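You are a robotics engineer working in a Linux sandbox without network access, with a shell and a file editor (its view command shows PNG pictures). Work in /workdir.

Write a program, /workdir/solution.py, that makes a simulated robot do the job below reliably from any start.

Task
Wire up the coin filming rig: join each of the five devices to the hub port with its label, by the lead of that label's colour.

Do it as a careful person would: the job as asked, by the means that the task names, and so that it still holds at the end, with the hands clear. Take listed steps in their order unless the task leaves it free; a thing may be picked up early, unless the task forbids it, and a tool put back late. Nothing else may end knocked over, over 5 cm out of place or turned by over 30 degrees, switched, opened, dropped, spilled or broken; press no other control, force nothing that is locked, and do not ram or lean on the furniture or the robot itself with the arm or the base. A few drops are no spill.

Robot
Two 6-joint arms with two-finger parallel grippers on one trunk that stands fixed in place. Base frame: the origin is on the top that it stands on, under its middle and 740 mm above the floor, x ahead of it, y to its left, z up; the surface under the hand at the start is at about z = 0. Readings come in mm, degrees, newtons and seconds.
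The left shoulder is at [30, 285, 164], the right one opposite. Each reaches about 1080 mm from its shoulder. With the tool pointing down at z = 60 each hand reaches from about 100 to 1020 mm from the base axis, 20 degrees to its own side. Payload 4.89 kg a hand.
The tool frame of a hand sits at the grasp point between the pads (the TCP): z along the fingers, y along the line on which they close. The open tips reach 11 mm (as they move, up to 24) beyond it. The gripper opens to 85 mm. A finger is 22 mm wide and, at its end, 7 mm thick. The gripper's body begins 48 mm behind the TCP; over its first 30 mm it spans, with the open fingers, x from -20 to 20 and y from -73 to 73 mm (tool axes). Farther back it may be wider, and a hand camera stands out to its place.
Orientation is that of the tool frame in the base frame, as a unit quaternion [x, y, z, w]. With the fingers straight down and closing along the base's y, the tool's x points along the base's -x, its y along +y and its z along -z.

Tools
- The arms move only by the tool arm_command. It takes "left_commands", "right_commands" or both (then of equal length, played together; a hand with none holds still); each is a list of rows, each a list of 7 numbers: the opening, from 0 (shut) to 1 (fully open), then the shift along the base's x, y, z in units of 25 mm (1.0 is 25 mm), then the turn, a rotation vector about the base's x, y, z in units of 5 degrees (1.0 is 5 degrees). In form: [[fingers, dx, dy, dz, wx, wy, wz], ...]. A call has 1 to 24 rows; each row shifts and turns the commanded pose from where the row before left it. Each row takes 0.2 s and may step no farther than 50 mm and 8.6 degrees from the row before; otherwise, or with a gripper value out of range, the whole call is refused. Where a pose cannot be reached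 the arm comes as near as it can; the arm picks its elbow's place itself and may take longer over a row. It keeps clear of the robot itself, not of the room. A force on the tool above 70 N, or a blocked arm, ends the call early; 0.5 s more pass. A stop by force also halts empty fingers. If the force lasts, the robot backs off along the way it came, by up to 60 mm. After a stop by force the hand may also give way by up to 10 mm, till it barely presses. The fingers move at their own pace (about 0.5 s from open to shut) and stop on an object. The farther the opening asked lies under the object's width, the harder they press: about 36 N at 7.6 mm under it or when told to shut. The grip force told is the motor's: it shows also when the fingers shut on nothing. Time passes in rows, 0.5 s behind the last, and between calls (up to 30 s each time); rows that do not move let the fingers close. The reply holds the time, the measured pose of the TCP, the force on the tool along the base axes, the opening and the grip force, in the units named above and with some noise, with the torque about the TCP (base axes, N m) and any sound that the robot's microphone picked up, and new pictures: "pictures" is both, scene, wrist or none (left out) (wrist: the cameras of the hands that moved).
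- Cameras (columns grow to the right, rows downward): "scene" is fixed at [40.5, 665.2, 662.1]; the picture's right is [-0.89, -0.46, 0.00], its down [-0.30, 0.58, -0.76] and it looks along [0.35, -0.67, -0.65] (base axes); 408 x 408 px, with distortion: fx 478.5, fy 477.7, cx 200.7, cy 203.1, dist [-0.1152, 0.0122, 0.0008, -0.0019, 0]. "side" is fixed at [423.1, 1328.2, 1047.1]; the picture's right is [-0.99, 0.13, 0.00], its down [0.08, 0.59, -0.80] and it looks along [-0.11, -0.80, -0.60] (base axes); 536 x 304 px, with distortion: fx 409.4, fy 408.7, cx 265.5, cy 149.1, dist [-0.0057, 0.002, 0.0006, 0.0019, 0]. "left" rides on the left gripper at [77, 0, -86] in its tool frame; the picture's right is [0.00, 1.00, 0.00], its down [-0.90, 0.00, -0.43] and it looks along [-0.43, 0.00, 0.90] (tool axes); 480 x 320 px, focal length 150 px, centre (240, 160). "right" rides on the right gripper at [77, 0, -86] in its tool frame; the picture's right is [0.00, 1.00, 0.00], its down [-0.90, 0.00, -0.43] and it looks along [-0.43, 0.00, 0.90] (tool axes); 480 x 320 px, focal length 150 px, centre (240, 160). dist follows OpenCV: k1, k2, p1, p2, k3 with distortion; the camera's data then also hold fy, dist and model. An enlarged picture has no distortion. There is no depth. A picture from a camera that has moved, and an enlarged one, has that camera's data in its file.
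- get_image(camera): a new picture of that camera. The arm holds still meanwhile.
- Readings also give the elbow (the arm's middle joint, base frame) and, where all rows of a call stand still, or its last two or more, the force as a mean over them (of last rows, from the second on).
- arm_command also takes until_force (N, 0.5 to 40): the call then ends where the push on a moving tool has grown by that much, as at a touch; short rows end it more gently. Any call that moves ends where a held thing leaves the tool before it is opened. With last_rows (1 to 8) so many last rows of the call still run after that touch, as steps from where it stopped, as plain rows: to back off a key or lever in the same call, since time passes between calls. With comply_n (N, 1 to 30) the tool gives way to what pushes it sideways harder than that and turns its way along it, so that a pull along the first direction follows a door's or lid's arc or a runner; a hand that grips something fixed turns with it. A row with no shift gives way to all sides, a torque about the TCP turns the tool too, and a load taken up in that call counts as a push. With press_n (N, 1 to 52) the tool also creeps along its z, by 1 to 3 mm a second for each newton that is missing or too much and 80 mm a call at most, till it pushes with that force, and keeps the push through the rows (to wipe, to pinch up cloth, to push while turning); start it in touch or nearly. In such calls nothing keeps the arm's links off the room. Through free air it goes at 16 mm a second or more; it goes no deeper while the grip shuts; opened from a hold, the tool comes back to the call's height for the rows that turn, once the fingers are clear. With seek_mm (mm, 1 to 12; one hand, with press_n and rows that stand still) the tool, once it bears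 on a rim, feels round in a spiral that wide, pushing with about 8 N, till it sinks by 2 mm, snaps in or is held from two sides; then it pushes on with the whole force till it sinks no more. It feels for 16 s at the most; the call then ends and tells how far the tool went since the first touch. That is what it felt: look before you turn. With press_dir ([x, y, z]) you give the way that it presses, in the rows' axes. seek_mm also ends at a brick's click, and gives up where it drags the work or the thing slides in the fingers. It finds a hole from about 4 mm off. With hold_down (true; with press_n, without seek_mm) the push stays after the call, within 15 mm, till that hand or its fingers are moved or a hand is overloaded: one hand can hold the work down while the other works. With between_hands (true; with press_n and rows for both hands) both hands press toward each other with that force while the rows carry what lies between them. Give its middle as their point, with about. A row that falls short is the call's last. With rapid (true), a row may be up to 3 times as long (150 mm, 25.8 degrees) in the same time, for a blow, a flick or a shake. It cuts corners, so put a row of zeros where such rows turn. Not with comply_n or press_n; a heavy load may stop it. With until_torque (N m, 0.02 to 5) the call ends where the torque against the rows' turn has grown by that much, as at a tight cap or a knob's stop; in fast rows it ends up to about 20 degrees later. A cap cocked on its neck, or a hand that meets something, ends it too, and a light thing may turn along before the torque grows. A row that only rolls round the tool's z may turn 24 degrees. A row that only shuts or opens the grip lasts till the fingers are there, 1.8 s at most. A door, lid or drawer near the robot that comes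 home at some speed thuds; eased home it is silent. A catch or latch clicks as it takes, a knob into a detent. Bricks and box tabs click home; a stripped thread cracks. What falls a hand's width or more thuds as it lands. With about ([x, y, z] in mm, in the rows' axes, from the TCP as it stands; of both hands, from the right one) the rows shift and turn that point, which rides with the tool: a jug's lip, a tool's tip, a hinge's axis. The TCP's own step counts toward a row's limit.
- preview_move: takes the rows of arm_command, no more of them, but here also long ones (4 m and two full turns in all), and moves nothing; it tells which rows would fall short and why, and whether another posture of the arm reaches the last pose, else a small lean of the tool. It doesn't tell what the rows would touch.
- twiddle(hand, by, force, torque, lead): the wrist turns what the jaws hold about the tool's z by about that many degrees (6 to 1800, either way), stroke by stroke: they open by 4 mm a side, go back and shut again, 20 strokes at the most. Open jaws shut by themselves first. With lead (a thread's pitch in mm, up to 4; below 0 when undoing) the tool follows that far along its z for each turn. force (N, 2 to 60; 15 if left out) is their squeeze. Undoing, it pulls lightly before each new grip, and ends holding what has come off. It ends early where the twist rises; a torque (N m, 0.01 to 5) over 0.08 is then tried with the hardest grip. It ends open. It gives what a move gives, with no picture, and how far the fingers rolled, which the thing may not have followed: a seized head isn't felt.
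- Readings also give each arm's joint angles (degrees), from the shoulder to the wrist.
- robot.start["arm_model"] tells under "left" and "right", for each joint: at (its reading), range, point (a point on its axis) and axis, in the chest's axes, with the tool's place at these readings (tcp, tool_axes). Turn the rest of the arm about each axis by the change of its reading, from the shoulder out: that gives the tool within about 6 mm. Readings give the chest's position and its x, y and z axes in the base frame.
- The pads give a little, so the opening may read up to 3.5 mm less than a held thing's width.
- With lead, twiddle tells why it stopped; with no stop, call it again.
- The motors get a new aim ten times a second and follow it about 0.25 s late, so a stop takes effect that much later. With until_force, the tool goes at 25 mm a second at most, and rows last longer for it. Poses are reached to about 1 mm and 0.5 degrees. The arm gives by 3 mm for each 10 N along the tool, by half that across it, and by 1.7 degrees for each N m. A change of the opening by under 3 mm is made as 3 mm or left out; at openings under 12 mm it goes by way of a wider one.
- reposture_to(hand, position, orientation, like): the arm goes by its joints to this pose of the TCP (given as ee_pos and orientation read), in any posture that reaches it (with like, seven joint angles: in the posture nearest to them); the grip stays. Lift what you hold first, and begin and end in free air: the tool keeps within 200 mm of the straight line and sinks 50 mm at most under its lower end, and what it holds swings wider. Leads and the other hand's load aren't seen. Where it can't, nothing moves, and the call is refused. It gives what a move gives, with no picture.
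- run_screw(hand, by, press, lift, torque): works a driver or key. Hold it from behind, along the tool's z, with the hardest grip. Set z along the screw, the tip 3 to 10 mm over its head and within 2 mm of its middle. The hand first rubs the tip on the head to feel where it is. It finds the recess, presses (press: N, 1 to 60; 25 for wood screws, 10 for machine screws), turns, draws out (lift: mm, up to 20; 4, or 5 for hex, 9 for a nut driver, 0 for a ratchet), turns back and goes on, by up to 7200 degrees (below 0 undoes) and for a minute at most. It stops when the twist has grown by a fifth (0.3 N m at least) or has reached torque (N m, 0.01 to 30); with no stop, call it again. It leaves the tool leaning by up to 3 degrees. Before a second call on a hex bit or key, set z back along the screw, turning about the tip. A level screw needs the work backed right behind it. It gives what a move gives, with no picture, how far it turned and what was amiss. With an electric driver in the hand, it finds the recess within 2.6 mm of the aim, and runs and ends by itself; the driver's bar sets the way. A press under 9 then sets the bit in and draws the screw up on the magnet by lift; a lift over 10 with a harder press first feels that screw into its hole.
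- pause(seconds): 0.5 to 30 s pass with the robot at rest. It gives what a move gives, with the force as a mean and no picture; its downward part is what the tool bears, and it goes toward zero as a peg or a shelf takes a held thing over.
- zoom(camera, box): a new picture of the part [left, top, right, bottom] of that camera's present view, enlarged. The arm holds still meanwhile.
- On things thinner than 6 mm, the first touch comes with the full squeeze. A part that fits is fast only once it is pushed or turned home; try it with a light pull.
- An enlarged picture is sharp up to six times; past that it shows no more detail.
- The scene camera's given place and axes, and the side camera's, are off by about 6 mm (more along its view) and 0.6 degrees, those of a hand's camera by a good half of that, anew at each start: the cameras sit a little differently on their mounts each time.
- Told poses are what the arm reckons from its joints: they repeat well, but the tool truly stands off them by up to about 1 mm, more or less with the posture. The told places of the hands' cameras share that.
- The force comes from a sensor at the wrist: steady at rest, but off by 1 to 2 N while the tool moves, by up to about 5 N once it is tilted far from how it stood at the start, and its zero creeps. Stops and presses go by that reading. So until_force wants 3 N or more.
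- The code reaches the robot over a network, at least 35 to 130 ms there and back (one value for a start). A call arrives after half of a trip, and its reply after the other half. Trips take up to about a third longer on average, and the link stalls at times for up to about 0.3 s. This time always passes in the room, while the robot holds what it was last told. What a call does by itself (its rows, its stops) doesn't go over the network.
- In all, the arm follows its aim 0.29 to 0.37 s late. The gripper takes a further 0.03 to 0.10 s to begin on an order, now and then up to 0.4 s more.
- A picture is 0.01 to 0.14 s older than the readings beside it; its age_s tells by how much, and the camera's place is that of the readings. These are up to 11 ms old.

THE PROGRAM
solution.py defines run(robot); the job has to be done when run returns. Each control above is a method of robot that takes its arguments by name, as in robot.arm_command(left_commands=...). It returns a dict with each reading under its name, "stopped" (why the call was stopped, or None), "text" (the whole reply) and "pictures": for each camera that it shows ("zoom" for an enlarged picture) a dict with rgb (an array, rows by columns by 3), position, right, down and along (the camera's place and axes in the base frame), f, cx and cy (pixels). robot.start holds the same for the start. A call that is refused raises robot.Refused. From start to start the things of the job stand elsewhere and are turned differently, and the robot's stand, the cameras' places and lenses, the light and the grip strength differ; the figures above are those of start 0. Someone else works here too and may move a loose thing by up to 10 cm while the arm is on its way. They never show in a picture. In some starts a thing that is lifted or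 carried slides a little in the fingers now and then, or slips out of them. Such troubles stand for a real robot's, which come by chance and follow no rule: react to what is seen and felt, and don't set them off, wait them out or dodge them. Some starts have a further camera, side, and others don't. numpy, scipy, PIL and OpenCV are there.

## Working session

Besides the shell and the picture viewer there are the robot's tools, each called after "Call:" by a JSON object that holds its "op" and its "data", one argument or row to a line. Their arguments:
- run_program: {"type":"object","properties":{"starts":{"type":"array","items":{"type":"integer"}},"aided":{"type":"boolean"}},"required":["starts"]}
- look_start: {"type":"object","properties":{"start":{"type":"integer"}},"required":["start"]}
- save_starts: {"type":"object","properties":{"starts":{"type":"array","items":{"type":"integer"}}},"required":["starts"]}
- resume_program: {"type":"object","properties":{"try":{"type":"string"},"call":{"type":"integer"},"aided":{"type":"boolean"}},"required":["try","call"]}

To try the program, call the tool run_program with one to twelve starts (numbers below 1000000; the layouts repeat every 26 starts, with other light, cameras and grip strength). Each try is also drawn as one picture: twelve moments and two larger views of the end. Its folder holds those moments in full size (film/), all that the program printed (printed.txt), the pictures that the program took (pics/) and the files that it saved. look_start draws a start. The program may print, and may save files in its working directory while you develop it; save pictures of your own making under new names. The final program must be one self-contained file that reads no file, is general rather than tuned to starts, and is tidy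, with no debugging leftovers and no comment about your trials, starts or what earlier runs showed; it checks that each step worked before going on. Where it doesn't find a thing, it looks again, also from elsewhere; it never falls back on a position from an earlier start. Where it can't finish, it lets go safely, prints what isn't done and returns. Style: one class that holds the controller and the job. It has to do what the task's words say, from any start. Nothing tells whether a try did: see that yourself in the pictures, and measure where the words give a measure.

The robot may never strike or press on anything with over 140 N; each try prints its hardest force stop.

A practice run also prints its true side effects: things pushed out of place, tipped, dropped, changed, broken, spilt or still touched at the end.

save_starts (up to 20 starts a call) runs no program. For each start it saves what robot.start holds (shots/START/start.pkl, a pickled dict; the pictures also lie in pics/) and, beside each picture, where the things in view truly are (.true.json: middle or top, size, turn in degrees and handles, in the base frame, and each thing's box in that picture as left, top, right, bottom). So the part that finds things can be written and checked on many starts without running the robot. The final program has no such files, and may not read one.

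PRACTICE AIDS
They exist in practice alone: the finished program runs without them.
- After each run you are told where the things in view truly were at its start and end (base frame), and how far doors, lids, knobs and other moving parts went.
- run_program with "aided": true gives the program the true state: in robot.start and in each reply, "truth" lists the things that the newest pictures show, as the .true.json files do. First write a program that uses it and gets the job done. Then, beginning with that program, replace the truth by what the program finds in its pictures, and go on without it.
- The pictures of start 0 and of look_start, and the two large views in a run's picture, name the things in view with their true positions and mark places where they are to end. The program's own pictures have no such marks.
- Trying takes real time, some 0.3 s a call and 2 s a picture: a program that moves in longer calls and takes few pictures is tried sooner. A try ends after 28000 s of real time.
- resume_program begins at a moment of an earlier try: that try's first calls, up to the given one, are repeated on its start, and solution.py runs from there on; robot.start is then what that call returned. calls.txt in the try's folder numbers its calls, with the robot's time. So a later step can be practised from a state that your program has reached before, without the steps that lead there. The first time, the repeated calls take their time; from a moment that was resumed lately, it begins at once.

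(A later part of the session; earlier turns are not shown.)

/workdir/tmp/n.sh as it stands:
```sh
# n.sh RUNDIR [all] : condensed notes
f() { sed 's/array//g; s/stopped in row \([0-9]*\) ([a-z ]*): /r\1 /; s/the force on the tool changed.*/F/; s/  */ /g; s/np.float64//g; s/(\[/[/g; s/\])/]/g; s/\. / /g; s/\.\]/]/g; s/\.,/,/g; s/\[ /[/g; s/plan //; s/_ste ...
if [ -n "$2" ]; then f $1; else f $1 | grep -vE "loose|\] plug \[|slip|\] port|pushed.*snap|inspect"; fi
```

```bash
cd /workdir; cat src/e_plan.py
```

```text
    # ------------------------------------------------------------------ choosing what to do

    def taken(self, plug):
        """A map of where leads lie, without this plug and the lead just behind it.

        Plugs in their ports count double, since they stand higher.
        """
        own = np.zeros(plug.chart.seen.shape, np.uint8)
        spine = np.array([self.place([x, 0, 0], plug.pose) for x in (20, -13)]
                         + [pose[:3] for pose in plug.lead[:44]])
        cells = np.int32(spine[:, 1::-1] + [BENCH[1], 0])
        cv2.polylines(own, [cells[:2]], False, 1, PLUGS[plug.colour][0] + 9)
        cv2.polylines(own, [cells[1:]], False, 1, 13)
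        own = own.astype(bool) & plug.chart.masks[plug.colour]
        taken = np.float32(np.any(list(plug.chart.masks.values()), 0) & ~own)
        for port in self.filled:
            stub = self.place([[0, 0, 0], [-55, 0, 0]], self.port(*port))
            cv2.polylines(taken, [np.int32(stub[:, 1::-1] + [BENCH[1], 0])], False, 2, 14)
        return taken

    def crowding(self, plug, pose, width):
        """The share of the room that the fingers need around a pose which leads take up."""
        half = width / 2 + FINGER_GAP + 11
        room = np.mgrid[-16:17:2, -half:half + 1, 0:1].reshape(3, -1).T
        return self.lookup(plug.taken, self.place(room, pose)).mean()

    def destination(self, plug, plugs):
        """The box for a plug, such that its lead ends up in a plain bend."""
        names = self.free_ports(plug.colour)
        mates = [other for other in plugs if other.colour == plug.colour and other is not plug
                 and bool(other.quality) == bool(plug.quality)]
        if len(names) == 1 or not mates:
            return min(names, key=lambda name: np.linalg.norm(self.boxes[name][:2] - plug.pose[:2]))
        left = self.axes(plug.pose)[:, 1] + self.axes(mates[0].pose)[:, 1] + [0, 0.3, 0]
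        return names[int(left @ (plug.pose - mates[0].pose)[:3] > 0)]

    def anchor(self, colour):
        """The port in which one end of a lead already sits, or None."""
        return next((self.port(*port) for port in self.filled if port[0] == colour), None)

    def unwound(self, plug):
        """A plug's pose with its yaw counted so that turning it to its port leaves no loop."""
        anchor = self.anchor(plug.colour)
        middle = 0 if anchor is None else 70 * np.sign(self.port(plug.colour, plug.name)[1] - anchor[1])
        return plug.pose + self.shift(yaw=360 * np.round((middle - plug.pose[3]) / 360))

    def grasps(self, width, yaws=(0,), rolls=(0,), pitches=PITCHES):
        """Poses of a hand in the frame of a plug or a lead, with the fingertips just off the bench."""
        grasps = np.array([self.shift(-3 * (width > CORD), 0, 0, yaw, roll, pitch)
                           for yaw in yaws for roll in rolls for pitch in pitches])
        grasps[:, 2] = self.lowest(width, grasps) - HOUSING_HEIGHT / 2
        return grasps

    @staticmethod
    def lowest(width, poses):
        """The least height of hand poses at which the open fingers keep off the bench."""
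        tilts = np.abs(np.sin(np.radians(poses[..., 4:])))
        return tilts @ [width / 2 + FINGER_GAP + 6, 11] + (1.5 if width > CORD else 0.9)

    def strain(self, hand, frames, grasps, touching=None):
        """How cramped an arm is, by parking place of the other hand, frame and grasp."""
        poses = self.beside(np.asarray(frames)[..., None, :], grasps)
        room = self.clearance(hand, poses.reshape(-1, 6), self.parking(OTHER[hand]), touching)
        room = room.reshape(-1, *poses.shape[:-1])
        return np.where(room < LEAST_ROOM, np.inf, np.maximum(MARGIN - room, 0))

    def hold_costs(self, poses, width, grasps):
        """The cost of taking something up, by hand, parking place, its pose and the grasp."""
        poses = np.atleast_2d(poses)
        awkward = np.abs(grasps[:, 3:] - [0, 0, -15 * (width > CORD)]) @ [0.02, 1.0, 0.3]
        costs = np.array([self.strain(hand, [poses, poses + self.shift(z=45)], grasps).max(1)
                          - SIDE[hand] * poses[:, 1:2] / 100 for hand in HANDS])
        return costs + awkward + 2 * np.arange(costs.shape[1])[:, None, None]

    def port_costs(self, plug):
        """The cost of holding a plug at its port, by hand, parking place, its one pose and the grasp."""
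        width, _, tip = PLUGS[plug.colour]
        seat = self.seat(plug.colour, plug.name)
        frames = self.beside(seat, [self.shift(), self.shift(-tip - 5), self.shift(-tip - 5, 0, 30)])
        return np.array([self.strain(hand, frames, self.grasps(width), plug.name).max(1, keepdims=True)
                         - SIDE[hand] * seat[1] / 100 for hand in HANDS])

    def plug_costs(self, plug, poses):
        """The cost of taking a plug straight to its port, by hand, parking place, pose and grasp."""
        width = PLUGS[plug.colour][0]
        return self.port_costs(plug) + self.hold_costs(poses, width, self.grasps(width))

    def cheapest(self, action, plug, costs, grasps, pose, width, goal):
        """The cheapest step from a pose to a goal for which the arm also has its ways, or None."""
        best = costs.min(2)
        for side, rank in sorted(np.argwhere(best < np.inf), key=lambda index: best[tuple(index)])[:5]:
            hand, grasp = HANDS[side], grasps[costs[side, rank].argmin()]
            home, park = self.home(hand), self.parking(OTHER[hand])[rank]
            lifted, arrived = self.beside([pose + self.shift(z=45), goal], grasp)
            if all(self.route(hand, start, end, park, ceiling, LEAST_ROOM, 3) for start, end, ceiling
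                   in ((lifted, arrived, 140), (home, lifted, 400), (arrived, home, 400))):
                return SimpleNamespace(action=action, colour=plug.colour, name=plug.name, pose=pose, width=width,
                                       goal=goal, hand=hand, park=park, grasp=grasp, held=None)
        return None

    def plug_step(self, plug):
        """A step that takes a plug straight to its port, or None."""
        width, _, tip = PLUGS[plug.colour]
        goal = self.beside(self.seat(plug.colour, plug.name), self.shift(-tip - 5, 0, 30))
        return self.cheapest(self.plug_in, plug, plug.costs, self.grasps(width), plug.pose, width, goal)

    def press_step(self, colour, name):
        """A step that presses home a plug which stands out of its port, or None."""
        plug, width = SimpleNamespace(colour=colour, name=name), PLUGS[colour][0]
        pose, grasps = self.beside(self.seat(colour, name), self.shift(-3)), self.grasps(width)
        costs = self.port_costs(plug)[:, :, 0] + 0.3 * np.abs(grasps[:, 5] + 15)
        return self.cheapest(self.press_again, plug, costs, grasps, pose, width, pose + self.shift(z=45))

    def is_slack(self, colour, start, goal, length):
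        """Whether a point that has this much lead to its plugged end may go from start to goal."""
        anchor = self.anchor(colour)
        return anchor is None or (np.linalg.norm(goal[:2] - anchor[:2])
                                  < max(np.linalg.norm(start[:2] - anchor[:2]), 0.7 * length))

    def handles(self, plug):
        """Where a plug can be moved by: its housing, and straight stretches of its lead."""
        stretch = np.outer(range(-10, 11, 2), [1, 0, 0])
        spots = [(0, plug.pose, PLUGS[plug.colour][0])] if plug.quality else []
        spots += [(20 + 5 * index, plug.lead[index], CORD) for index in range(4, min(len(plug.lead), 70), 3)
                  if self.lookup(plug.chart.masks[plug.colour], self.place(stretch, plug.lead[index])).mean() > 0.7]
        for along, pose, width in spots:
            grasps = self.grasps(width, (0, 180, -180), (0, -8, 8) if width > CORD else (0,), (-20, -10, 0, 10, 20))
            costs = self.hold_costs(pose, width, grasps)[:, :, 0]
            costs += 150 * self.crowding(plug, pose, width) + 25 * self.misses_near(plug.colour, pose)
            costs += 0.2 * max(along - 220, 0)
            if costs.min() < np.inf:
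                yield SimpleNamespace(along=along, pose=pose, width=width, grasps=grasps, costs=costs)

    def shift_step(self, plug):
        """A step that brings a plug to where it lies free and can go to its port, or None.

        Held near, a plug goes along with the hand and turns as its lead swings. Held far
        behind, it only follows a pull.
        """
        moves = np.array([[far * np.cos(way), far * np.sin(way)] for way in np.radians(range(0, 360, 30))
                          for far in (60, 90, 125, 165, 210)])
        ahead, aside = moves.T
        offsets = np.c_[moves, 0 * ahead, np.clip(0.4 * aside, -70, 70), 0 * moves]
        goals = self.beside(plug.pose, offsets)
        doubts = [self.shift(12, 0, 0, 20), self.shift(-12, 12, 0, -20), self.shift(0, -12)]
        landings = np.concatenate([goals + doubt for doubt in doubts])
        hopeless = 50 + 0.1 * np.linalg.norm(goals[:, :2] - [self.bench[0] - 130, 0], axis=1)
        worth = self.plug_costs(plug, landings).min((0, 1, 3)).reshape(len(doubts), -1)
        worth = np.minimum(worth, hopeless).mean(0)
        worth += [200 * self.crowding(plug, goal, PLUGS[plug.colour][0] + 14) for goal in goals]
        worth += 0.04 * np.hypot(ahead, aside) + self.random.uniform(0, 2, len(goals))
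        worth[self.lookup(plug.chart.seen, goals) < 1] = np.inf
        options = []
        for handle in self.handles(plug):
            loose = min(handle.along / 140, 1)
            costs = worth + handle.costs.min() + 4 * loose + (1 - loose) * 0.12 * np.maximum(-ahead, 0)
            costs += max(loose, (handle.along / 140) ** 2) * (0.15 * np.abs(aside) + 0.4 * np.maximum(ahead, 0))
            frame = plug.pose + self.shift(yaw=loose * (handle.pose[3] - plug.pose[3]))
            moved = self.beside(frame, offsets * [1, 1, 1, 1 - loose, 1, 1])
            options += [(cost, handle, goal) for cost, goal
                        in zip(costs, self.beside(moved, self.offset(frame, handle.pose)))
                        if cost < np.inf and self.is_slack(plug.colour, handle.pose, goal, LEAD - handle.along)]
        for _, handle, goal in sorted(options, key=lambda option: option[0])[:60]:
            costs = np.maximum(handle.costs, self.hold_costs(goal, handle.width, handle.grasps)[:, :, 0])
            step = self.cheapest(self.lay_aside, plug, costs, handle.grasps, handle.pose, handle.width,
                                 goal + self.shift(z=25))
            if step:
                return step
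        return None

    def misses_near(self, colour, pose, reach=15):
        """How often a lead has been gone for at about this place without ending in a port."""
        return sum(colour == other and np.linalg.norm(place[:2] - pose[:2]) < reach for other, place in self.misses)

    def would_cover(self, plug, plugs):
        """Whether a lead would come to lie over another plug once this one is in its port."""
        seat = self.seat(plug.colour, plug.name)
        line = self.way([seat, self.beside(seat, self.shift(-55)), plug.lead[:30][-1]], 10)
        return any(cdist(line[:, :2], [other.pose[:2]]).min() < 34
                   for other in plugs if other is not plug and other.quality)

    def choose(self, plugs):
        """The next step. A lead that is begun goes first, then the farthest, so that none gets buried."""
        tasks = []
        for plug in plugs:
            plug.name = self.destination(plug, plugs)
            plug.pose = self.unwound(plug)
            plug.lead = self.trace(plug.chart, plug.colour, plug.pose)
            plug.taken, plug.costs = self.taken(plug), self.plug_costs(plug, plug.pose)[:, :, 0]
            rank = (1500 * len(self.free_ports(plug.colour)) - 3 * np.mean(plug.lead[:40], 0)[0]
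                    + 450 * self.would_cover(plug, plugs) + 300 * max(1.8 - plug.quality, 0)
                    + 100 * self.misses_near(plug.colour, plug.pose, np.inf))
            hindrance = (2500 * self.crowding(plug, plug.pose, PLUGS[plug.colour][0])
                         + 300 * self.misses_near(plug.colour, plug.pose) + 12 * max(plug.costs.min() - 20, 0))
            tasks.append((rank + 400, self.shift_step, plug))
            if plug.quality and hindrance < np.inf:
                tasks.append((rank + hindrance, self.plug_step, plug))
        for _, plan, plug in sorted(tasks, key=lambda task: task[0]):
            step = plan(plug)
            self.note("plan", plan.__name__, plug.colour, plug.name, plug.pose[[0, 1, 3]].round(), plug.quality, self.crowding(plug, plug.pose, PLUGS[plug.colour][0]), step and (step.width, step.hand, step.grasp[3:], step.park[:2], step.pose[[0, 1, 3]].round(), step.goal[[0, 1, 3]].round()))
            if step:
                return step
        return None
```

```bash
cd /workdir; cat src/f_work.py; cat tmp/dev.py tmp/x4.py
```

```text
    # ------------------------------------------------------------------ handling a plug

    def roomiest(self, hand, poses):
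        """The first of these poses that leaves the arm good room, else the one that leaves most."""
        return poses[np.argmax(np.minimum(self.clearance(hand, poses, self.pose[OTHER[hand]]), MARGIN))]

    def measure_plug(self, step):
        """Bring the hand over a plug, looking at it from two places on the way."""
        hand, colour, level, views = step.hand, step.colour, step.pose[2], []
        hovers = [self.beside(step.pose, step.grasp + self.shift(x, side * y, 55, pitch=pitch))
                  for y in (70, 45, 20) for x, pitch in ((0, 5), (20, 10), (-20, 0)) for side in (-1, 1)]
        self.travel(hand, self.roomiest(hand, hovers))
        for span in (90, 70):
            if views:
                self.travel(hand, self.beside(step.pose, step.grasp) + self.shift(z=25))
            views.append(self.look(hand, step.pose, span))
            pose, quality = self.fit_plug(views, colour, step.pose, LOOSE)
            if len(views) == 2: self.note("loose", pose, quality)
            if len(views) == 1 or (pose[2] < level + 1.3 and (np.abs(pose[4:]) < 4).all()):
                pose, quality = self.fit_plug(views, colour, np.r_[pose[:2], level, pose[3], 0, 0], LYING)
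            if quality < (0.3, 0.6)[len(views) - 1]:
                self.note("lost", pose, quality)
                raise RuntimeError(f"the {colour} plug is not as it was seen")
            step.pose = pose
        self.note("plug", step.pose, quality)

    def measure_lead(self, step):
        """Bring the hand over a stretch of lead and look where exactly that lies."""
        self.travel(step.hand, self.beside(step.pose, step.grasp) + self.shift(z=45))
        mask = self.chart([self.look(step.hand, step.pose, 130)]).masks[step.colour]
        options = self.beside(step.pose, [self.shift(y=y, yaw=yaw) for y in sorted(range(-14, 15), key=abs)
                                          for yaw in (0, -12, 12, -24, 24)])
        stretch = np.mgrid[-12:13:3, -2:3, 0:1].reshape(3, -1).T
        shares = self.lookup(mask, np.array([self.place(stretch, pose) for pose in options])).mean(1)
        if shares.max() < 0.5:
            raise RuntimeError(f"the {step.colour} lead is not as it was seen")
        step.pose = options[shares.argmax()]

    def take(self, step):
        """Close the fingers on a plug's housing or on a lead; above other leads, if some lie there."""
        hand, width = step.hand, step.width
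        self.travel(OTHER[hand], step.park)
        self.opening[hand] = wide = max(width, 9) + 2 * FINGER_GAP
        (self.measure_plug if width > CORD else self.measure_lead)(step)
        goal = self.beside(step.pose, step.grasp)
        goal[2] = max(goal[2], self.lowest(width, goal))
        self.settle(hand, goal + self.shift(z=14))
        if not self.play({hand: self.eased(hand, [self.pose[hand] - self.shift(z=14)], 4)}, until_force=6):
            self.note("blocked", self.measured(hand)[2] - goal[2])
            if self.pose[hand][2] > goal[2] + CORD + 0.5:
                raise RuntimeError(f"something lies beside the {step.colour} lead")
            self.move(hand, self.pose[hand] + self.shift(z=0.7))
        if self.grip(hand, 0) > width + 2 and width > CORD:
            self.note("pinched", self.state[hand + "_opening"])
            self.grip(hand, wide)
            self.move(hand, goal + self.shift(z=CORD - 0.5))
            self.grip(hand, 0)
        if not -3.5 < self.state[hand + "_opening"] - width < 2:
            self.note("opening", self.state[hand + "_opening"])
            raise RuntimeError(f"the fingers have not closed on the {step.colour} lead as they should")
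        step.held = self.offset(self.measured(hand, goal[3]), step.pose) * [1, 0, 1, 0, 0, 1]

    def lay_down(self, step, pose):
        """Carry what the hand holds to a pose on the bench."""
        goal = self.beside(pose, step.grasp)
        self.carry(step.hand, goal + self.shift(z=25))
        self.play({step.hand: self.eased(step.hand, [goal + self.shift(z=1)], 5)}, until_force=6)

    def lay_aside(self, step):
        """Move a plug or a lead to a handier place."""
        self.take(step)
        self.move(step.hand, self.pose[step.hand] + self.shift(z=25), step=15.0, until_force=6)
        self.lay_down(step, step.goal - self.shift(z=25))
        self.misses.append((step.colour, step.pose))
        self.let_go(step)

    def ends_in_hand(self, step):
        """How far the hand's camera sees the two ends of the held housing from where they should be."""
        expected = self.beside(self.measured(step.hand), step.held)
        view = self.look(step.hand, expected, 70)
        pose, _ = self.fit_plug([view], step.colour, expected, HELD)
        ends = np.array([[HOUSING_LENGTH, 0, HOUSING_HEIGHT]]) * [[0.5], [-0.5]]
        rows = [self.project(view, self.place(ends, plug))[:, 1] for plug in (pose, expected)]
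        return np.subtract(*rows) * self.pixel_size(view, expected[:3])

    def before_port(self, step, gap, side=0.0, rise=0.0):
        """The hand pose that holds the plug's tip this far in front of its port."""
        plug = self.beside(self.seat(step.colour, step.name), self.shift(-gap - PLUGS[step.colour][2], side, rise))
        return self.beside(plug, self.offset(step.held, np.zeros(6)))

    def carry(self, hand, goal):
        """Carry a plug low over the bench, stopping if its lead catches."""
        self.travel(hand, goal, ceiling=140, step=25.0, until_force=6)

    def measure_port(self, step):
        """Carry the plug to where the camera sees past it to the port, and measure the port."""
        hand, near = step.hand, np.sign(self.pose[step.hand][1] - self.port(step.colour, step.name)[1]) or 1
        for sides in ((near, -near), (-near, near)):
            stands = [self.before_port(step, gap, side * 68, 38) * [1, 1, 1, 1, 1, lean]
                      for lean, gap in ((1, 25), (1, 12), (0.5, 12), (0, 12), (1, 50)) for side in sides]
            self.carry(hand, self.roomiest(hand, stands))
            port = self.port(step.colour, step.name)
            view = self.look(hand, port[:3] + [0, 0, 10], 110)
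            pose, quality, _ = self.fit_ports(view, port, [0])
            if quality < 0.75:
                ports = [port for port in self.spot_ports(view) if port[1] == step.colour]
                quality, _, pose = max(ports, key=lambda port: port[0], default=(0, None, None))
            if quality > 0.7:
                self.note("port", pose[:4], self.offset(port, pose)[[0, 1, 3]], quality)
                self.move_box(step.colour, step.name, pose)
                return
        raise RuntimeError(f"the {step.colour} port of the {BOXES[step.name][0]} is not where it was")

    def move_box(self, colour, name, port):
        """Take note that a port of a box now has this pose."""
        self.boxes[name] = self.beside(port, self.offset(self.port(colour, name), self.boxes[name]))

    def push(self, step, slowly=False, **options):
        """Push the plug along its port, and tell if it snapped in. Its box may slide back to the rail."""
        hand, port, before = step.hand, self.port(step.colour, step.name), len(self.heard)
        far = 17 if slowly else max(self.bench[0] - port[0], 0) + PLUGS[step.colour][2] + 25
        goal = self.pose[hand] + far * self.shift(*self.axes(port)[:, 0])
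        for _ in range(4):
            rows = self.way([self.pose[hand], goal], 0.75 if slowly else 3.0)[1:]
            self.play({hand: rows}, until_force=35 if slowly else 30, **options)
            if "limit" not in str(self.state["stopped"]):
                break
        self.note("pushed", self.offset(self.seat(step.colour, step.name), self.beside(self.measured(hand), step.held)), self.heard[before:], self.state[hand + "_wrist_force"])
        return "snap" in self.heard[before:].rpartition("pop")[2]

    def is_entered(self, step):
        """Whether the plug's tip is in the port; it then can't be lowered."""
        hand = step.hand
        self.move(hand, self.pose[hand] - self.shift(*self.axes(self.port(step.colour, step.name))[:, 0]))
        start = self.pose[hand]
        entered = not self.play({hand: self.way([start, start - self.shift(z=5)], 0.5)[1:]}, until_force=5)
        self.note("entered", entered, self.measured(hand)[2] - start[2], self.state[hand + "_wrist_force"])
        self.move(hand, self.pose[hand] + self.shift(z=0.5) if entered else start)
        return entered

    def plug_in(self, step):
        """Take a plug to its port and push it home, trying a little lower and higher if need be."""
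        hand, colour, name = step.hand, step.colour, step.name
        self.take(step)
        first = self.ends_in_hand(step)
        self.move(hand, self.pose[hand] + self.shift(z=45), step=15.0, until_force=6)
        for rise in (0, 1.5, -1.5):
            self.measure_port(step)
            ends = self.ends_in_hand(step)
            self.note("slip", ends - first, first)
            if np.minimum(np.abs(ends - first), np.abs(ends)).max() > 2.2:
                raise RuntimeError(f"the {colour} plug has slid in the fingers")
            self.move(hand, self.before_port(step, 5, rise=30), self.before_port(step, 5, rise=rise),
                      step=20.0, until_force=6)
            self.settle(hand, self.before_port(step, 3, rise=rise))
            snapped = self.push(step)
            if snapped or self.is_entered(step):
                return self.drive_home(step, snapped)
            self.move(hand, self.before_port(step, 5, rise=rise), self.before_port(step, 5, rise=30), step=10.0)
        raise RuntimeError(f"the {colour} plug does not go into the {BOXES[name][0]}")

    def drive_home(self, step, snapped):
        """Push a plug that has entered its port on slowly, unless it has snapped in; then let go."""
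        port = step.colour, step.name
        snapped = snapped or self.push(step, True) or self.push(step, True, comply_n=4)
        slid = self.offset(self.seat(*port), self.beside(self.measured(step.hand), step.held))
        self.move_box(*port, self.beside(self.port(*port), self.shift(max(slid[0] - 1, 0), slid[1])))
        self.filled.add(port)
        if not snapped:
            self.in_doubt = True
            if port not in self.pressed:
                self.ajar.add(port)
        self.let_go(step)

    def press_again(self, step):
        """Take a plug that stands out of its port, and push it home."""
        self.ajar.discard((step.colour, step.name))
        self.pressed.add((step.colour, step.name))
        self.take(step)
        self.drive_home(step, self.push(step))

    def let_go(self, step):
        """Open the fingers a little and draw the hand up."""
        step.held = None
        self.grip(step.hand, max(step.width, self.state[step.hand + "_opening"], 10) + 2 * FINGER_GAP)
        here, other = self.pose[step.hand], self.pose[OTHER[step.hand]]
        ahead = self.shift(*self.axes(here * [0, 0, 0, 1, 0, 0])[:, 0])
        ways = [[here + first * ahead, here + last * ahead + self.shift(z=50)]
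                for first, last in ((0, 0), (-8, -8), (-16, -16), (0, 15), (-16, -30))]
        rooms = [self.clearance(step.hand, self.way([here, *way], 5)[-9:], other).min() for way in ways]
        self.move(step.hand, *ways[np.argmax(np.minimum(rooms, 12))], step=15.0)

    def put_back(self, step):
        """After a setback, lay a plug that is still held back where it lay, and let go."""
        hand = step.hand
        if step.held is not None and self.state[hand + "_opening"] > 1.5:
            try:
                self.lay_down(step, step.pose)
            except RuntimeError:
                self.play({hand: self.eased(hand, [np.r_[self.pose[hand][:2], 8, self.pose[hand][3:]]], 5)},
                          until_force=6)
        if step.held is not None or self.pose[hand][2] < 25:
            self.let_go(step)

    # ------------------------------------------------------------------ the job

    def prepare(self):
        """Raise the hands, find the boxes and calibrate both cameras on the hub."""
        self.move_both({hand: [self.shift(*self.pose[hand][:2], max(self.pose[hand][2], 320)),
                               self.home(hand) + self.shift(z=70)] for hand in HANDS})
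        self.find_boxes()
        for hand in HANDS:
            any(self.calibrate(hand, rise) for rise in (0, 20, 45))
            self.travel(hand, self.home(hand))
        self.find_boxes()
        self.note({k[0]: v[[0, 1, 3]].round().astype(int).tolist() for k, v in self.boxes.items()}, self.bench, self.calibrated)

    def next_step(self):
        """Take stock and say what to do next; None if nothing is to be seen that can be done."""
        self.go_home()
        if self.in_doubt or "pop" in self.heard or not any(map(self.free_ports, COLOURS)):
            self.inspect()
            self.go_home()
        step = next(filter(None, (self.press_step(*port) for port in sorted(self.ajar))), None)
        if step or not any(map(self.free_ports, COLOURS)):
            return step
        charts = [self.look_round(hand) for hand in HANDS]
        plugs = self.loose_plugs(charts)
        begun = {colour for colour in COLOURS if len(self.free_ports(colour)) == 1}
        if begun <= {plug.colour for plug in plugs}:
            step = self.choose(plugs)
        if step is None:
            charts += [self.look_from_elsewhere(hand) for hand in HANDS]
            step = self.choose(self.loose_plugs(charts) + self.loose_ends(charts))
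        return step

    def undone(self):
        """The ports that have no plug home in them."""
        return [(colour, name) for colour in COLOURS for name in (colour, "hub")
                if (colour, name) not in self.filled - self.ajar]

    def attempt(self, action, *arguments):
        """Do something, and tell whether it went without a setback."""
        try:
            action(*arguments)
        except (RuntimeError, self.robot.Refused) as setback:
            self.note("SETBACK", setback)
            self.in_doubt = True
            return False
        return True

    def rise(self):
        """Open the fingers and draw each hand straight up."""
        for hand in HANDS:
            self.grip(hand, max(self.state[hand + "_opening"], 27))
            if self.pose[hand][2] < 200:
                self.move(hand, self.pose[hand] + self.shift(z=40), step=15.0, until_force=15)

    def clear_hands(self):
        """Bring both hands up and away from the rig."""
        for _ in range(3):
            if self.attempt(self.go_home):
                return
            self.attempt(self.rise)

    def advance(self):
        """Take the next step; after a setback, put down what is held."""
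        step = self.next_step()
        if step:
            self.idle = 0
            if not self.attempt(step.action, step):
                self.misses.append((step.colour, step.pose))
                self.put_back(step)

    def work(self):
        """Do the job, and say what is left of it."""
        if any(self.attempt(self.prepare) for _ in range(3)):
            self.in_doubt = False
            for _ in range(50):
                self.idle += 1
                if not self.attempt(self.advance):
                    self.clear_hands()
                if self.idle >= (4 if self.undone() or self.in_doubt else 1):
                    break
        self.clear_hands()
        self.note("filled", 10 - len(self.undone()))
        for colour, name in self.undone():
            print(f"Not done: the {colour} lead is not plugged into the {BOXES[name][0]}.")



import pickle, time
np.set_printoptions(suppress=True, precision=2, linewidth=200)
class Dev(Wiring):
    def __init__(s, robot):
        s.log = []; s.t0 = time.time()
        super().__init__(robot)
    def note(s, *a):
        with open('notes.txt', 'a') as f:
            print(f"[{s.state['clock']:.0f}]", *[round(float(x), 2) if isinstance(x, (float, np.floating)) else x for x in a], file=f)
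        if a and isinstance(a[0], str) and a[0] in ('SETBACK', 'filled'): print(f"{s.state['clock']:.0f}", str(a[1])[4:30] if a[0] == 'SETBACK' else a, end='; ')
    def zoom(s, hand, middle, width):
        v = super().zoom(hand, middle, width)
        import sys
        f = sys._getframe(1); tag = f.f_code.co_name
        while tag in ('look', '<listcomp>'): f = f.f_back; tag = f.f_code.co_name
        d = dict(vars(v)); d['rgb'] = d['rgb'].astype(np.uint8)
        d.update(tag=tag, clock=s.state['clock'], pose=s.measured(hand), opening=s.state[hand + '_opening'])
        s.log.append(d); v.n = len(s.log) - 1
        return v
    def save(s):
        st = {k: v for k, v in vars(s).items() if k not in ('robot', 'state')}
        pickle.dump(st, open('dev.pkl', 'wb'))
    def show(s, hand, tag=''):
        r = s.state
        extra = {k: r[k] for k in r if not k.startswith(('left_', 'right_', 'chest')) and k not in ('clock', 'stopped', 'text', 'pictures', 'truth') and 'allow' not in k}
        s.note(tag, s.measured(hand), 'F', r[hand + '_wrist_force'], r[hand + '_opening'], r['stopped'], extra)
def resumed(robot, run):
    import glob
    st = pickle.load(open(glob.glob(f'/workdir/runs/{run}*/dev.pkl')[0], 'rb'))
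    state = robot.start
    w = Dev.__new__(Dev); vars(w).update(st); w.robot = robot; w.state = state; w.log = []
    state['pictures'] = pickle.load(open('/workdir/shots/0/start.pkl', 'rb'))['pictures']
    w.pose = {h: w.measured(h, w.pose[h][3]) for h in HANDS}
    return w
def rows_for(w, way, opening=.4):
    tcp, axes = w.tool(way)
    turns = Rotation.from_matrix(axes[1:] @ axes[:-1].transpose(0, 2, 1))
    return np.c_[np.full(len(way) - 1, opening), np.diff(tcp, axis=0) / 25, turns.as_rotvec(degrees=True) / 5].tolist()
def run(robot):
    w = Dev(robot)
    try: w.work()
    finally: w.save(); print('real', round(time.time() - w.t0))
```

```bash
cd /workdir; ls runs | tail -30; sh tmp/n.sh 028_start9 all | cut -c1-220 | head -150
```

```text
023_start1
023_start11
023_start6
024_start0
024_start26
024_start52
024_start78
025_start1
025_start11
025_start17
025_start2
025_start3
025_start4
025_start5
025_start7
026_start2
027_start2
028_start1
028_start10
028_start12
028_start13
028_start14
028_start15
028_start18
028_start2
028_start3
028_start7
028_start8
028_start9
029_start1
[37] {'h': [415 60 -1] 'r': [416 320 1] 'y': [416 420 1] 'b': [416 220 -1] 'w': [415 -130 1] 'g': [404 -278 2]} [416.6 59.8] {left 'right'}
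[41] plug yellow hub [278 438 117] 2.38 0.0 (12 left [0 0 -25] [270 -286] [278 438 117] [388 136 -1])
[50] loose [277.5 437.33 6.07 116.3 -2.21 -0.3 ] 1.0
[50] plug [277.29 437.48 5.91 116.31 -0.45 -0.08] 0.99
[69] port [415.07 135.98 26 -0.65] [-0.93 0.1 0.21] 1.0
[69] slip [0.06 0.45] [0.12 -0.09]
[79] pushed [1.45 0.31 -0.05 -0.32 -0.14 0.65] snap [-0.9 -0.5 -0.8]
[85] plug yellow yellow [281 316 110] 2.4 0.0 (12 left [0 0 -11] [270 -286] [281 316 110] [388 419 1])
[94] loose [280.93 315.17 6.34 109.87 -1.65 0.83] 0.99
[94] plug [280.78 315.26 6.05 109.77 -0.37 0.03] 1.0
[107] port [414.99 419.77 26 0.39] [-0.66 0.03 -0.84] 1.0
[107] slip [0.06 0.56] [0.14 0 ]
[118] pushed [1.52 0.21 0.15 0.05 -0.15 0.76] snap [-1.1 0.1 -0.7]
[124] plug white hub [325 -201 -85] 1.95 0.0 (20 right [0 0 -15] [270 286] [325 -201 -85] [387 23 -1])
[132] loose [322.38 -203.65 6.43 -86.33 -0.52 2.28] 1.0
[132] plug [322.36 -203.74 6.2 -86.3 -0.47 0.92] 1.0
[147] port [415.31 22.36 26 0.13] [1.09 0.07 0.78] 1.0
[147] slip [-1.66 -0.18] [2.12 0.54]
[156] pushed [0.94 -0.07 -0.28 0.11 0.08 0.78] snap [-1.9 -0.8 -0.8]
[164] plug white white [287 -175 -79] 1.74 0.0 (20 right [0 0 -15] [270 286] [287 -175 -79] [388 -131 1])
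[172] loose [285.4 -170.33 5.91 -90.05 0.16 1.71] 1.0
[172] plug [285.39 -170.32 5.88 -90.02 0.14 0.96] 1.0
[185] port [414.95 -130.09 26 0.55] [0.32 0.22 -0.49] 1.0
[185] slip [-1.76 0.23] [2.11 0.48]
[195] pushed [1.74 0.01 -0.19 0.15 0.03 0.76] snap [-1.9 0.2 -0.5]
[202] plug blue blue [261 -60 -88] 2.4 0.0 (17 left [0 0 -20] [270 -286] [261 -60 -88] [389 220 -1])
[210] loose [260.65 -60.92 5.1 -86.58 0.92 1.97] 1.0
[210] plug [260.53 -60.64 5.4 -86.87 0.2 1.28] 1.0
[228] SETBACK the left arm was stopped on its way (r14 F
[248] inspect green hub 0.94 0.0 -0.0
[248] inspect white hub 0.94 1.0 -0.15
[248] inspect blue hub 0.94 0.0 -0.0
[248] inspect red hub 0.94 0.0 0.25
[248] inspect yellow hub 0.94 1.0 -0.73
[248] inspect red red 1.0 0.0 3.74
[248] inspect yellow yellow 0.91 1.0 -0.88
[248] inspect blue blue 1.0 0.0 -0.0
[248] inspect white white 0.86 1.0 -0.58
[248] inspect green green 1.0 0.0 -0.0
[253] shift red hub [384 353 90] 2.4 0.01 (5 left [0 0 -20] [270 -286] [375 150 54] [303 203 54])
[263] blocked 12.36
[263] SETBACK something lies beside the red lead
[272] inspect green hub 0.95 0.0 -0.0
[272] inspect white hub 0.95 1.0 -0.17
[272] inspect blue hub 0.95 0.0 -0.0
[272] inspect red hub 0.95 0.0 -0.0
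[272] inspect yellow hub 0.95 0.0 -0.0
[272] inspect red red 1.0 0.0 3.71
[272] inspect yellow yellow 0.89 1.0 -0.79
[272] inspect blue blue 1.0 0.0 -0.0
[272] inspect white white 0.86 1.0 -0.44
[272] inspect green green 1.0 0.0 -0.0
[277] plug yellow hub [396 146 -5] 2.07 0.04 (12 left [0 0 -15] [270 -286] [396 146 -5] [389 136 -0])
[283] loose [392.86 148.02 7.33 -7.85 9.99 -1.85] 0.91
[283] plug [392.86 148.02 7.33 -7.85 9.99 -1.85] 0.91
[296] port [416.27 135.89 26 -0.59] [-0.24 -0.17 -0.56] 1.0
[296] slip [-0.46 0.04] [0.01 -0.22]
[306] pushed [0.3 -0.33 0.64 -0.47 -0.1 0.84] snap [-1.2 -0.9 -0.6]
[312] shift red hub [385 354 90] 2.4 0.0 (5 left [0 0 -10] [270 -286] [366 138 40] [307 207 40])
[322] blocked 8.56
[322] SETBACK something lies beside the red lead
[331] inspect green hub 0.93 0.0 -0.0
[331] inspect white hub 0.93 1.0 -0.09
[331] inspect blue hub 0.93 0.0 -0.0
[331] inspect red hub 0.93 0.0 -0.12
[331] inspect yellow hub 0.93 1.0 2.56
[331] inspect red red 1.0 0.0 0.02
[331] inspect yellow yellow 0.88 1.0 -0.75
[331] inspect blue blue 1.0 0.0 -0.0
[331] inspect white white 0.88 1.0 -0.1
[331] inspect green green 1.0 0.0 -0.0
[340] loose [400.7 135.81 25.05 -0.35 -3.77 -4.21] 0.99
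[340] plug [400.7 135.81 25.05 -0.35 -3.77 -4.21] 0.99
[348] pushed [-0.65 0.14 -0.53 -0.59 -3.85 -3.29] [-0.8 -0.6 -0.4]
[351] pushed [-0.62 0.1 -0.67 -0.47 -3.75 -3.64] [-1.8 -0.7 2.0]
[356] pushed [-0.27 -0.04 -0.1 -0.76 -3.94 -1.09] [-0.4 -0.7 -0.5]
[364] inspect green hub 0.93 0.0 -0.0
[364] inspect white hub 0.93 1.0 -0.08
[364] inspect blue hub 0.93 0.0 -0.0
[364] inspect red hub 0.93 0.0 0.08
[364] inspect yellow hub 0.93 1.0 -0.55
[364] inspect red red 1.0 0.0 3.59
[364] inspect yellow yellow 0.88 1.0 -0.8
[364] inspect blue blue 1.0 0.0 -0.0
[364] inspect white white 0.86 1.0 0.5
[364] inspect green green 1.0 0.0 -0.0
[369] shift red hub [385 354 90] 2.4 0.0 (5 left [0 0 -20] [270 -286] [372 150 60] [294 196 60])
[379] blocked 11.56
[379] SETBACK something lies beside the red lead
[387] inspect green hub 0.93 0.0 -0.0
[387] inspect white hub 0.93 1.0 -0.06
[387] inspect blue hub 0.93 0.0 -0.0
[387] inspect red hub 0.93 0.0 -0.0
[387] inspect yellow hub 0.93 1.0 3.63
[387] inspect red red 1.0 0.0 3.67
[387] inspect yellow yellow 0.91 1.0 -0.71
[387] inspect blue blue 1.0 0.0 -0.0
[387] inspect white white 0.88 1.0 -0.14
[387] inspect green green 1.0 0.0 -0.0
[392] plug blue hub [224 -57 -98] 2.4 0.04 (17 left [0 0 -15] [270 -286] [224 -57 -98] [389 60 -0])
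[400] loose [223.93 -57.44 5.35 -97.16 0.55 1.78] 1.0
[400] plug [223.87 -57.2 5.57 -97.45 -0 0.94] 1.0
[415] port [416.03 59.55 26 0.36] [-0.33 -0.45 0.38] 1.0
[415] slip [0.12 0.1 ] [-0.38 -0.08]
[425] pushed [1.43 0.62 -0.49 -0.21 0.21 0.68] snap [-0.6 -1.3 -0.9]
[432] plug blue blue [265 -66 -101] 2.4 0.0 (17 left [0 0 -20] [270 -286] [265 -66 -101] [388 220 -1])
[439] loose [264.85 -65.73 5.95 -100.38 1.54 2.63] 1.0
[439] plug [264.84 -65.63 5.94 -100.58 0.42 1.24] 0.97
[458] port [414.88 219.72 26 0.39] [-0.45 -0.11 0.93] 1.0
[458] slip [0.21 0.17] [0.1 0.29]
[468] pushed [1.43 0.38 -0.72 0.16 -0.21 0.48] snap [0.8 -1.5 -0.4]
[474] shift red hub [384 354 90] 2.4 0.0 (5 left [0 0 -20] [270 -286] [368 151 56] [294 201 56])
[484] blocked 5.96
[484] SETBACK something lies beside the red lead
[492] inspect green hub 0.92 0.0 -0.0
[492] inspect white hub 0.92 1.0 -0.06
[492] inspect blue hub 0.92 1.0 -0.62
[492] inspect red hub 0.92 0.0 -0.0
[492] inspect yellow hub 0.92 0.03 -3.0
[492] inspect red red 1.0 0.0 3.39
[492] inspect yellow yellow 0.89 1.0 -0.81
[492] inspect blue blue 0.88 1.0 -0.35
[492] inspect white white 0.84 1.0 -1.33
[492] inspect green green 1.0 0.0 -0.0
[498] plug yellow hub [398 136 -11] 2.15 0.0 (12 left [0 0 -15] [270 -286] [398 136 -11] [388 136 -0])
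[504] loose [394.67 137.67 8.74 -12.32 8.52 -2.85] 0.84
[504] plug [394.67 137.67 8.74 -12.32 8.52 -2.85] 0.84
[517] port [416.43 135.98 26 -0.57] [0.36 -0.47 -0.55] 1.0
[517] slip [-0.22 -0.02] [0.23 0.39]
[527] pushed [0.27 -0.1 -0.25 -0.26 -0.13 1.03] snap [-0.8 -0.8 -1.7]
[533] shift red hub [385 354 86] 2.4 0.01 None
[533] plug red red [339 350 89] 1.89 0.13 (12 left [0 0 -11] [270 -286] [339 350 89] [383 320 0])
[541] loose [338.1 349.95 7.3 83.92 -1.47 4.49] 0.76
[541] plug [338.1 349.95 7.3 83.92 -1.47 4.49] 0.76
[553] SETBACK the left arm was stopped on its way (r1 F
[563] inspect green hub 0.91 0.0 -0.0
[563] inspect white hub 0.91 1.0 -0.01
[563] inspect blue hub 0.91 1.0 -0.66
[563] inspect red hub 0.91 0.0 -0.16
[563] inspect yellow hub 0.91 1.0 -0.4
[563] inspect red red 1.0 0.0 3.62
[563] inspect yellow yellow 0.91 1.0 -0.73
[563] inspect blue blue 0.88 1.0 -0.61
[563] inspect white white 0.86 1.0 0.41
[563] inspect green green 1.0 0.0 -0.0
[569] shift red hub [384 354 86] 2.4 0.01 (5 left [0 0 -10] [270 -286] [368 138 45] [304 201 45])
[579] blocked 8.88
[579] SETBACK something lies beside the red lead
[587] inspect green hub 0.91 0.0 -0.0
[587] inspect white hub 0.91 1.0 0.02
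```

```bash
cd /workdir; ls runs/028_start9 | head; ls runs/028_start9/film; cat tmp/n.sh tmp/tops.py tmp/fails.py tmp/pl.py tmp/off.py tmp/ed.py; ls tmp
```

```text
calls.txt
dev.pkl
film
film.png
notes.txt
pics
printed.txt
solution.py
00_0s.png
01_37s.png
02_69s.png
03_107s.png
04_156s.png
05_228s.png
06_282s.png
07_398s.png
08_552s.png
09_731s.png
10_814s.png
11_941s.png
# n.sh RUNDIR [all] : condensed notes
f() { sed 's/array//g; s/stopped in row \([0-9]*\) ([a-z ]*): /r\1 /; s/the force on the tool changed.*/F/; s/  */ /g; s/np.float64//g; s/(\[/[/g; s/\])/]/g; s/\. / /g; s/\.\]/]/g; s/\.,/,/g; s/\[ /[/g; s/plan //; s/_step//; s/.\(left\|right\).,/\1/; s/,//g' runs/$1/notes.txt | cut -c1-150; }
if [ -n "$2" ]; then f $1; else f $1 | grep -vE "loose|\] plug \[|slip|\] port|pushed.*snap|inspect"; fi
# tops.py RUN clock,clock,... [scale] [cols]: top views of the surveys
import sys; sys.path.insert(0,'tmp')
from off import *
def top(w,views,x0=40,x1=440,y0=-480,y1=500,s=1.0):
    cells=np.moveaxis(np.mgrid[x1:x0:-1/s,y1:y0:-1/s,6:7][...,0],0,-1)
    out=np.zeros(cells.shape[:2]+(3,),np.uint8); best=np.full(cells.shape[:2],1e9)
    for v in views:
        px=np.float32(w.project(v,cells)-.5); ok=(px>0).all(2)&(px<2*w.middle(v)-1).all(2)
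        d=np.linalg.norm(cells-v.eye,axis=2); ok&=d<best; best[ok]=d[ok]
        out[ok]=cv2.remap(bgr(v),px,None,cv2.INTER_LINEAR)[ok]
    return out
if __name__=='__main__':
    w,V=load(f'runs/{sys.argv[1]}/dev.pkl'); L=[v for v in V if v.tag=='look_round']
    P=[[v for v in L if v.clock<float(c)+.6][-8:] for c in sys.argv[2].split(',')]
    mont([top(w,p,s=float(sys.argv[3]) if len(sys.argv)>3 else .6) for p in P],'tmp/m1.png',int(sys.argv[4]) if len(sys.argv)>4 else 2,1,[round(p[0].clock) for p in P])
# fails.py PATTERN run... : the last picture before each matching setback
import sys,re; sys.path.insert(0,'tmp')
from off import *
def before(run,pat):
    w,V=load(f'runs/{run}/dev.pkl'); out=[]
    for l in open(f'runs/{run}/notes.txt'):
        if 'SETBACK' in l and re.search(pat,l):
            c=float(l[1:l.index(']')]); i=[i for i,v in enumerate(V) if v.clock<c+.55 and v.tag in('measure_plug','measure_lead','ends_in_hand','measure_port')][-1]
            out.append((w,V,i,c))
    return out
if __name__=='__main__':
    ims=[];lab=[]
    for run in sys.argv[3:]:
        for w,V,i,c in before(run,sys.argv[1])[:int(sys.argv[2])]: ims.append(bgr(V[i]));lab.append(f'{run[4:]} {c:.0f} #{i}')
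    mont(ims,'tmp/m1.png',4,.66,lab)
# replay the planner on a logged survey: pl.py RUNDIR clock
import sys; sys.path.insert(0,'tmp')
from off import *
def at(run,clock,filled=None):
    w,V=load(f'runs/{run}/dev.pkl'); w.random=np.random.default_rng(0); w.misses=[]
    L=[v for v in V if v.tag=='look_round' and v.clock<clock+0.6][-8:]
    if filled is not None: w.filled=set(filled)
    pass
    w.pose={h:w.home(h) for h in S.HANDS}
    return w,L
if __name__=='__main__':
    w,L=at(sys.argv[1],float(sys.argv[2]),eval(sys.argv[3]) if len(sys.argv)>3 else None)
    t=time.time(); ch=[w.chart(L[:4]),w.chart(L[4:])]; plugs=w.loose_plugs(ch); print(time.time()-t,[(p.colour,p.pose[[0,1,3]].round(),round(p.quality,2)) for p in plugs])
    t=time.time(); w.choose(plugs); print(time.time()-t)
    for p in plugs:
        t=time.time(); st=w.shift_step(p); print(p.colour,p.pose[[0,1,3]].round(),p.costs.min().round(),st and (st.width,st.hand,st.grasp[3:],st.pose[[0,1,3]].round(),st.goal[[0,1,3]].round()),round(time.time()-t,1))
    t=time.time(); print('ends',[(p.colour,p.pose[[0,1,3]].round()) for p in w.loose_ends(ch)],time.time()-t)
import sys,pickle,json,glob,types,time; sys.path.insert(0,'tmp')
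import numpy as np, cv2
from mont import mont
from tr import truth
np.set_printoptions(suppress=True,precision=2,linewidth=200)
S=types.ModuleType('S'); exec(''.join(open(f).read() for f in sorted(glob.glob('src/[a-y]_*.py'))),S.__dict__)
def rig(s):
    st=pickle.load(open(f'shots/{s}/start.pkl','rb'))
    return S.Wiring(types.SimpleNamespace(start=st))
def load(run):
    st=pickle.load(open(glob.glob(f'runs/{run}*/dev.pkl')[0] if '/' not in str(run) else run,'rb'))
    w=rig(0); vars(w).update(st); w.note=print
    V=[]
    for d in st['log']:
        v=types.SimpleNamespace(**d); v.rgb=v.rgb.astype(np.float32); V.append(w.mounted(v,w.mount_error[v.hand]))
    return w,V
def bgr(v): return v.rgb[:,:,::-1].astype(np.uint8).copy()
def wire(w,v,im,lo,hi,pose,col=(0,255,255)):
    c=np.array([[x,y,z] for x in(lo[0],hi[0]) for y in(lo[1],hi[1]) for z in(lo[2],hi[2])],float)
    P=w.place(c,pose)
    if ((P-v.eye)@v.axes[2]).min()<20: return
    uv=w.project(v,P)
    for a in range(8):
        for b in(1,2,4):
            if not a&b: cv2.line(im,tuple(np.int32(uv[a])),tuple(np.int32(uv[a|b])),col,1)
import glob
def _find(a):
    fs=[f for f in sorted(glob.glob('/workdir/src/*.py')) if a in open(f).read()]
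    if len(fs)!=1 or open(fs[0]).read().count(a)!=1: print('!! FAILED',len(fs),repr(a[:70])); return None
    return fs[0]
def sub(a,b):
    f=_find(a)
    if f: s=open(f).read(); open(f,'w').write(s.replace(a,b))
def between(a,b,new):
    f=_find(a)
    if f:
        s=open(f).read(); i=s.index(a)
        if b and b not in s[i:]: print('!! FAILED end',b); return
        j=s.index(b,i) if b else len(s); open(f,'w').write(s[:i]+new+s[j:])
R.npy
ba.pkl
ba.py
ba2.py
ba3.py
base.py
dev.py
ed.py
fails.py
geo.py
lay.py
m1.png
m2.png
mont.py
mounts.pkl
n.sh
obs.pkl
off.py
p.py
pl.py
sh.py
src_v1
src_v2
t.py
t1.py
t2.py
t3.py
t4.py
t5.py
tops.py
tr.py
truth.txt
vis.py
x1.py
x2.py
x3.py
x4.py
x5.py
x6.py
```

```bash
cd /workdir; sh tmp/n.sh 028_start9 all | grep -v inspect | cut -c1-220 | sed -n '85,200p'; cat runs/028_start9/printed.txt | tail -5; python3 tmp/tops.py 028_start9 41,253 0.9 1
```

```text
[667] pushed [0.31 -0.15 0.03 -0.04 -0.59 0.74] snap [-2.3 -0.1 -0.9]
[675] plug green green [134 -138 -105] 2.1 0.02 (16 left [0 0 -15] [380 -340] [134 -138 -105] [372 -279 2])
[684] loose [134.96 -141.66 6.19 -105.7 -1.82 2.28] 0.97
[684] plug [134.98 -141.61 6.11 -105.54 -0.71 0.92] 0.96
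[703] port [403.72 -278.1 26 1.2 ] [0.3 0.04 -0.36] 1.0
[703] slip [0.14 -0.3 ] [-0.15 0.17]
[714] pushed [12.34 1.15 -0.18 -0.11 0.45 2.16] snap [-0.1 1.2 0.2]
[724] shift red hub [385 354 86] 2.4 0.01 None
[724] shift red red [342 351 83] 2.4 0.13 (5 left [0 0 0] [270 -286] [330 221 87] [324 97 87])
[754] shift red hub [365 234 28] 1.8 0.55 (5 left [0 0 0] [270 -286] [285 137 75] [266 80 75])
[760] SETBACK the red lead is not as it was seen
[770] shift red hub [365 234 24] 1.92 0.56 (5 left [0 0 0] [270 -286] [289 153 70] [261 100 70])
[796] plug red red [363 322 68] 2.4 0.0 (12 left [0 0 -11] [270 -286] [363 322 68] [383 319 1])
[802] loose [362.48 321.44 6.87 67.48 2.99 0.44] 0.95
[802] plug [362.78 321.68 6.11 67.58 0.31 -0 ] 1.0
[814] port [414.94 319.91 26 0.6 ] [-0.55 0.13 0.03] 1.0
[814] slip [-0 0.92] [0.18 -0.15]
[825] pushed [1.67 0.11 -0.18 -0.02 0.06 0.65] snap [1.0 0.3 -0.7]
[831] shift red hub [314 223 -8] 1.97 0.08 (5 left [0 0 10] [270 -286] [249 247 -26] [238 202 -38])
[854] plug red hub [303 160 -55] 2.4 0.0 (12 left [0 0 -11] [270 -286] [303 160 -55] [385 98 -0])
[860] loose [302.32 160.03 6.05 -54.1 -4.61 -1.05] 1.0
[860] plug [302.32 160.03 6.05 -54.1 -4.61 -1.05] 1.0
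[872] port [416.27 98.06 26 -0.76] [-0.32 0.07 -0.75] 1.0
[872] slip [-0.07 0.56] [0.03 -0.22]
[882] pushed [-2.67 -0.58 0.44 0.22 0.39 0.98] [-2.6 0.9 -0.3]
[885] entered True -0.33 [0.1 -1.2 0.2]
[890] pushed [-2.68 -0.24 0.54 0.1 0.29 0.98] [-3.4 -0.5 -0.4]
[895] pushed [-1.88 -0.19 0.86 -0.15 0.18 3.28] [-1.4 0.3 -0.2]
[912] loose [399.56 97.77 26.72 -0.98 -7.12 -0.18] 0.94
[912] plug [399.56 97.77 26.72 -0.98 -7.12 -0.18] 0.94
[920] pushed [-2.99 0.05 0.92 -0.92 -7.17 0.77] [-2.3 0.4 1.0]
[924] pushed [-2.69 0.18 0.72 -1.02 -7.04 0.77] [-2.2 -0.6 0.3]
[928] pushed [-2.62 0.08 1.18 -0.79 -6.83 2.18] [-2.5 0.0 0.2]
[941] filled 10
228 left arm was stopped on it; 263 thing lies beside the red ; 322 thing lies beside the red ; 379 thing lies beside the red ; 484 thing lies beside the red ; 553 left arm was stopped on it; 579 thing lies beside the red ; 760 red lead is not as it was ; 941 ('filled', 10); real 2176
```

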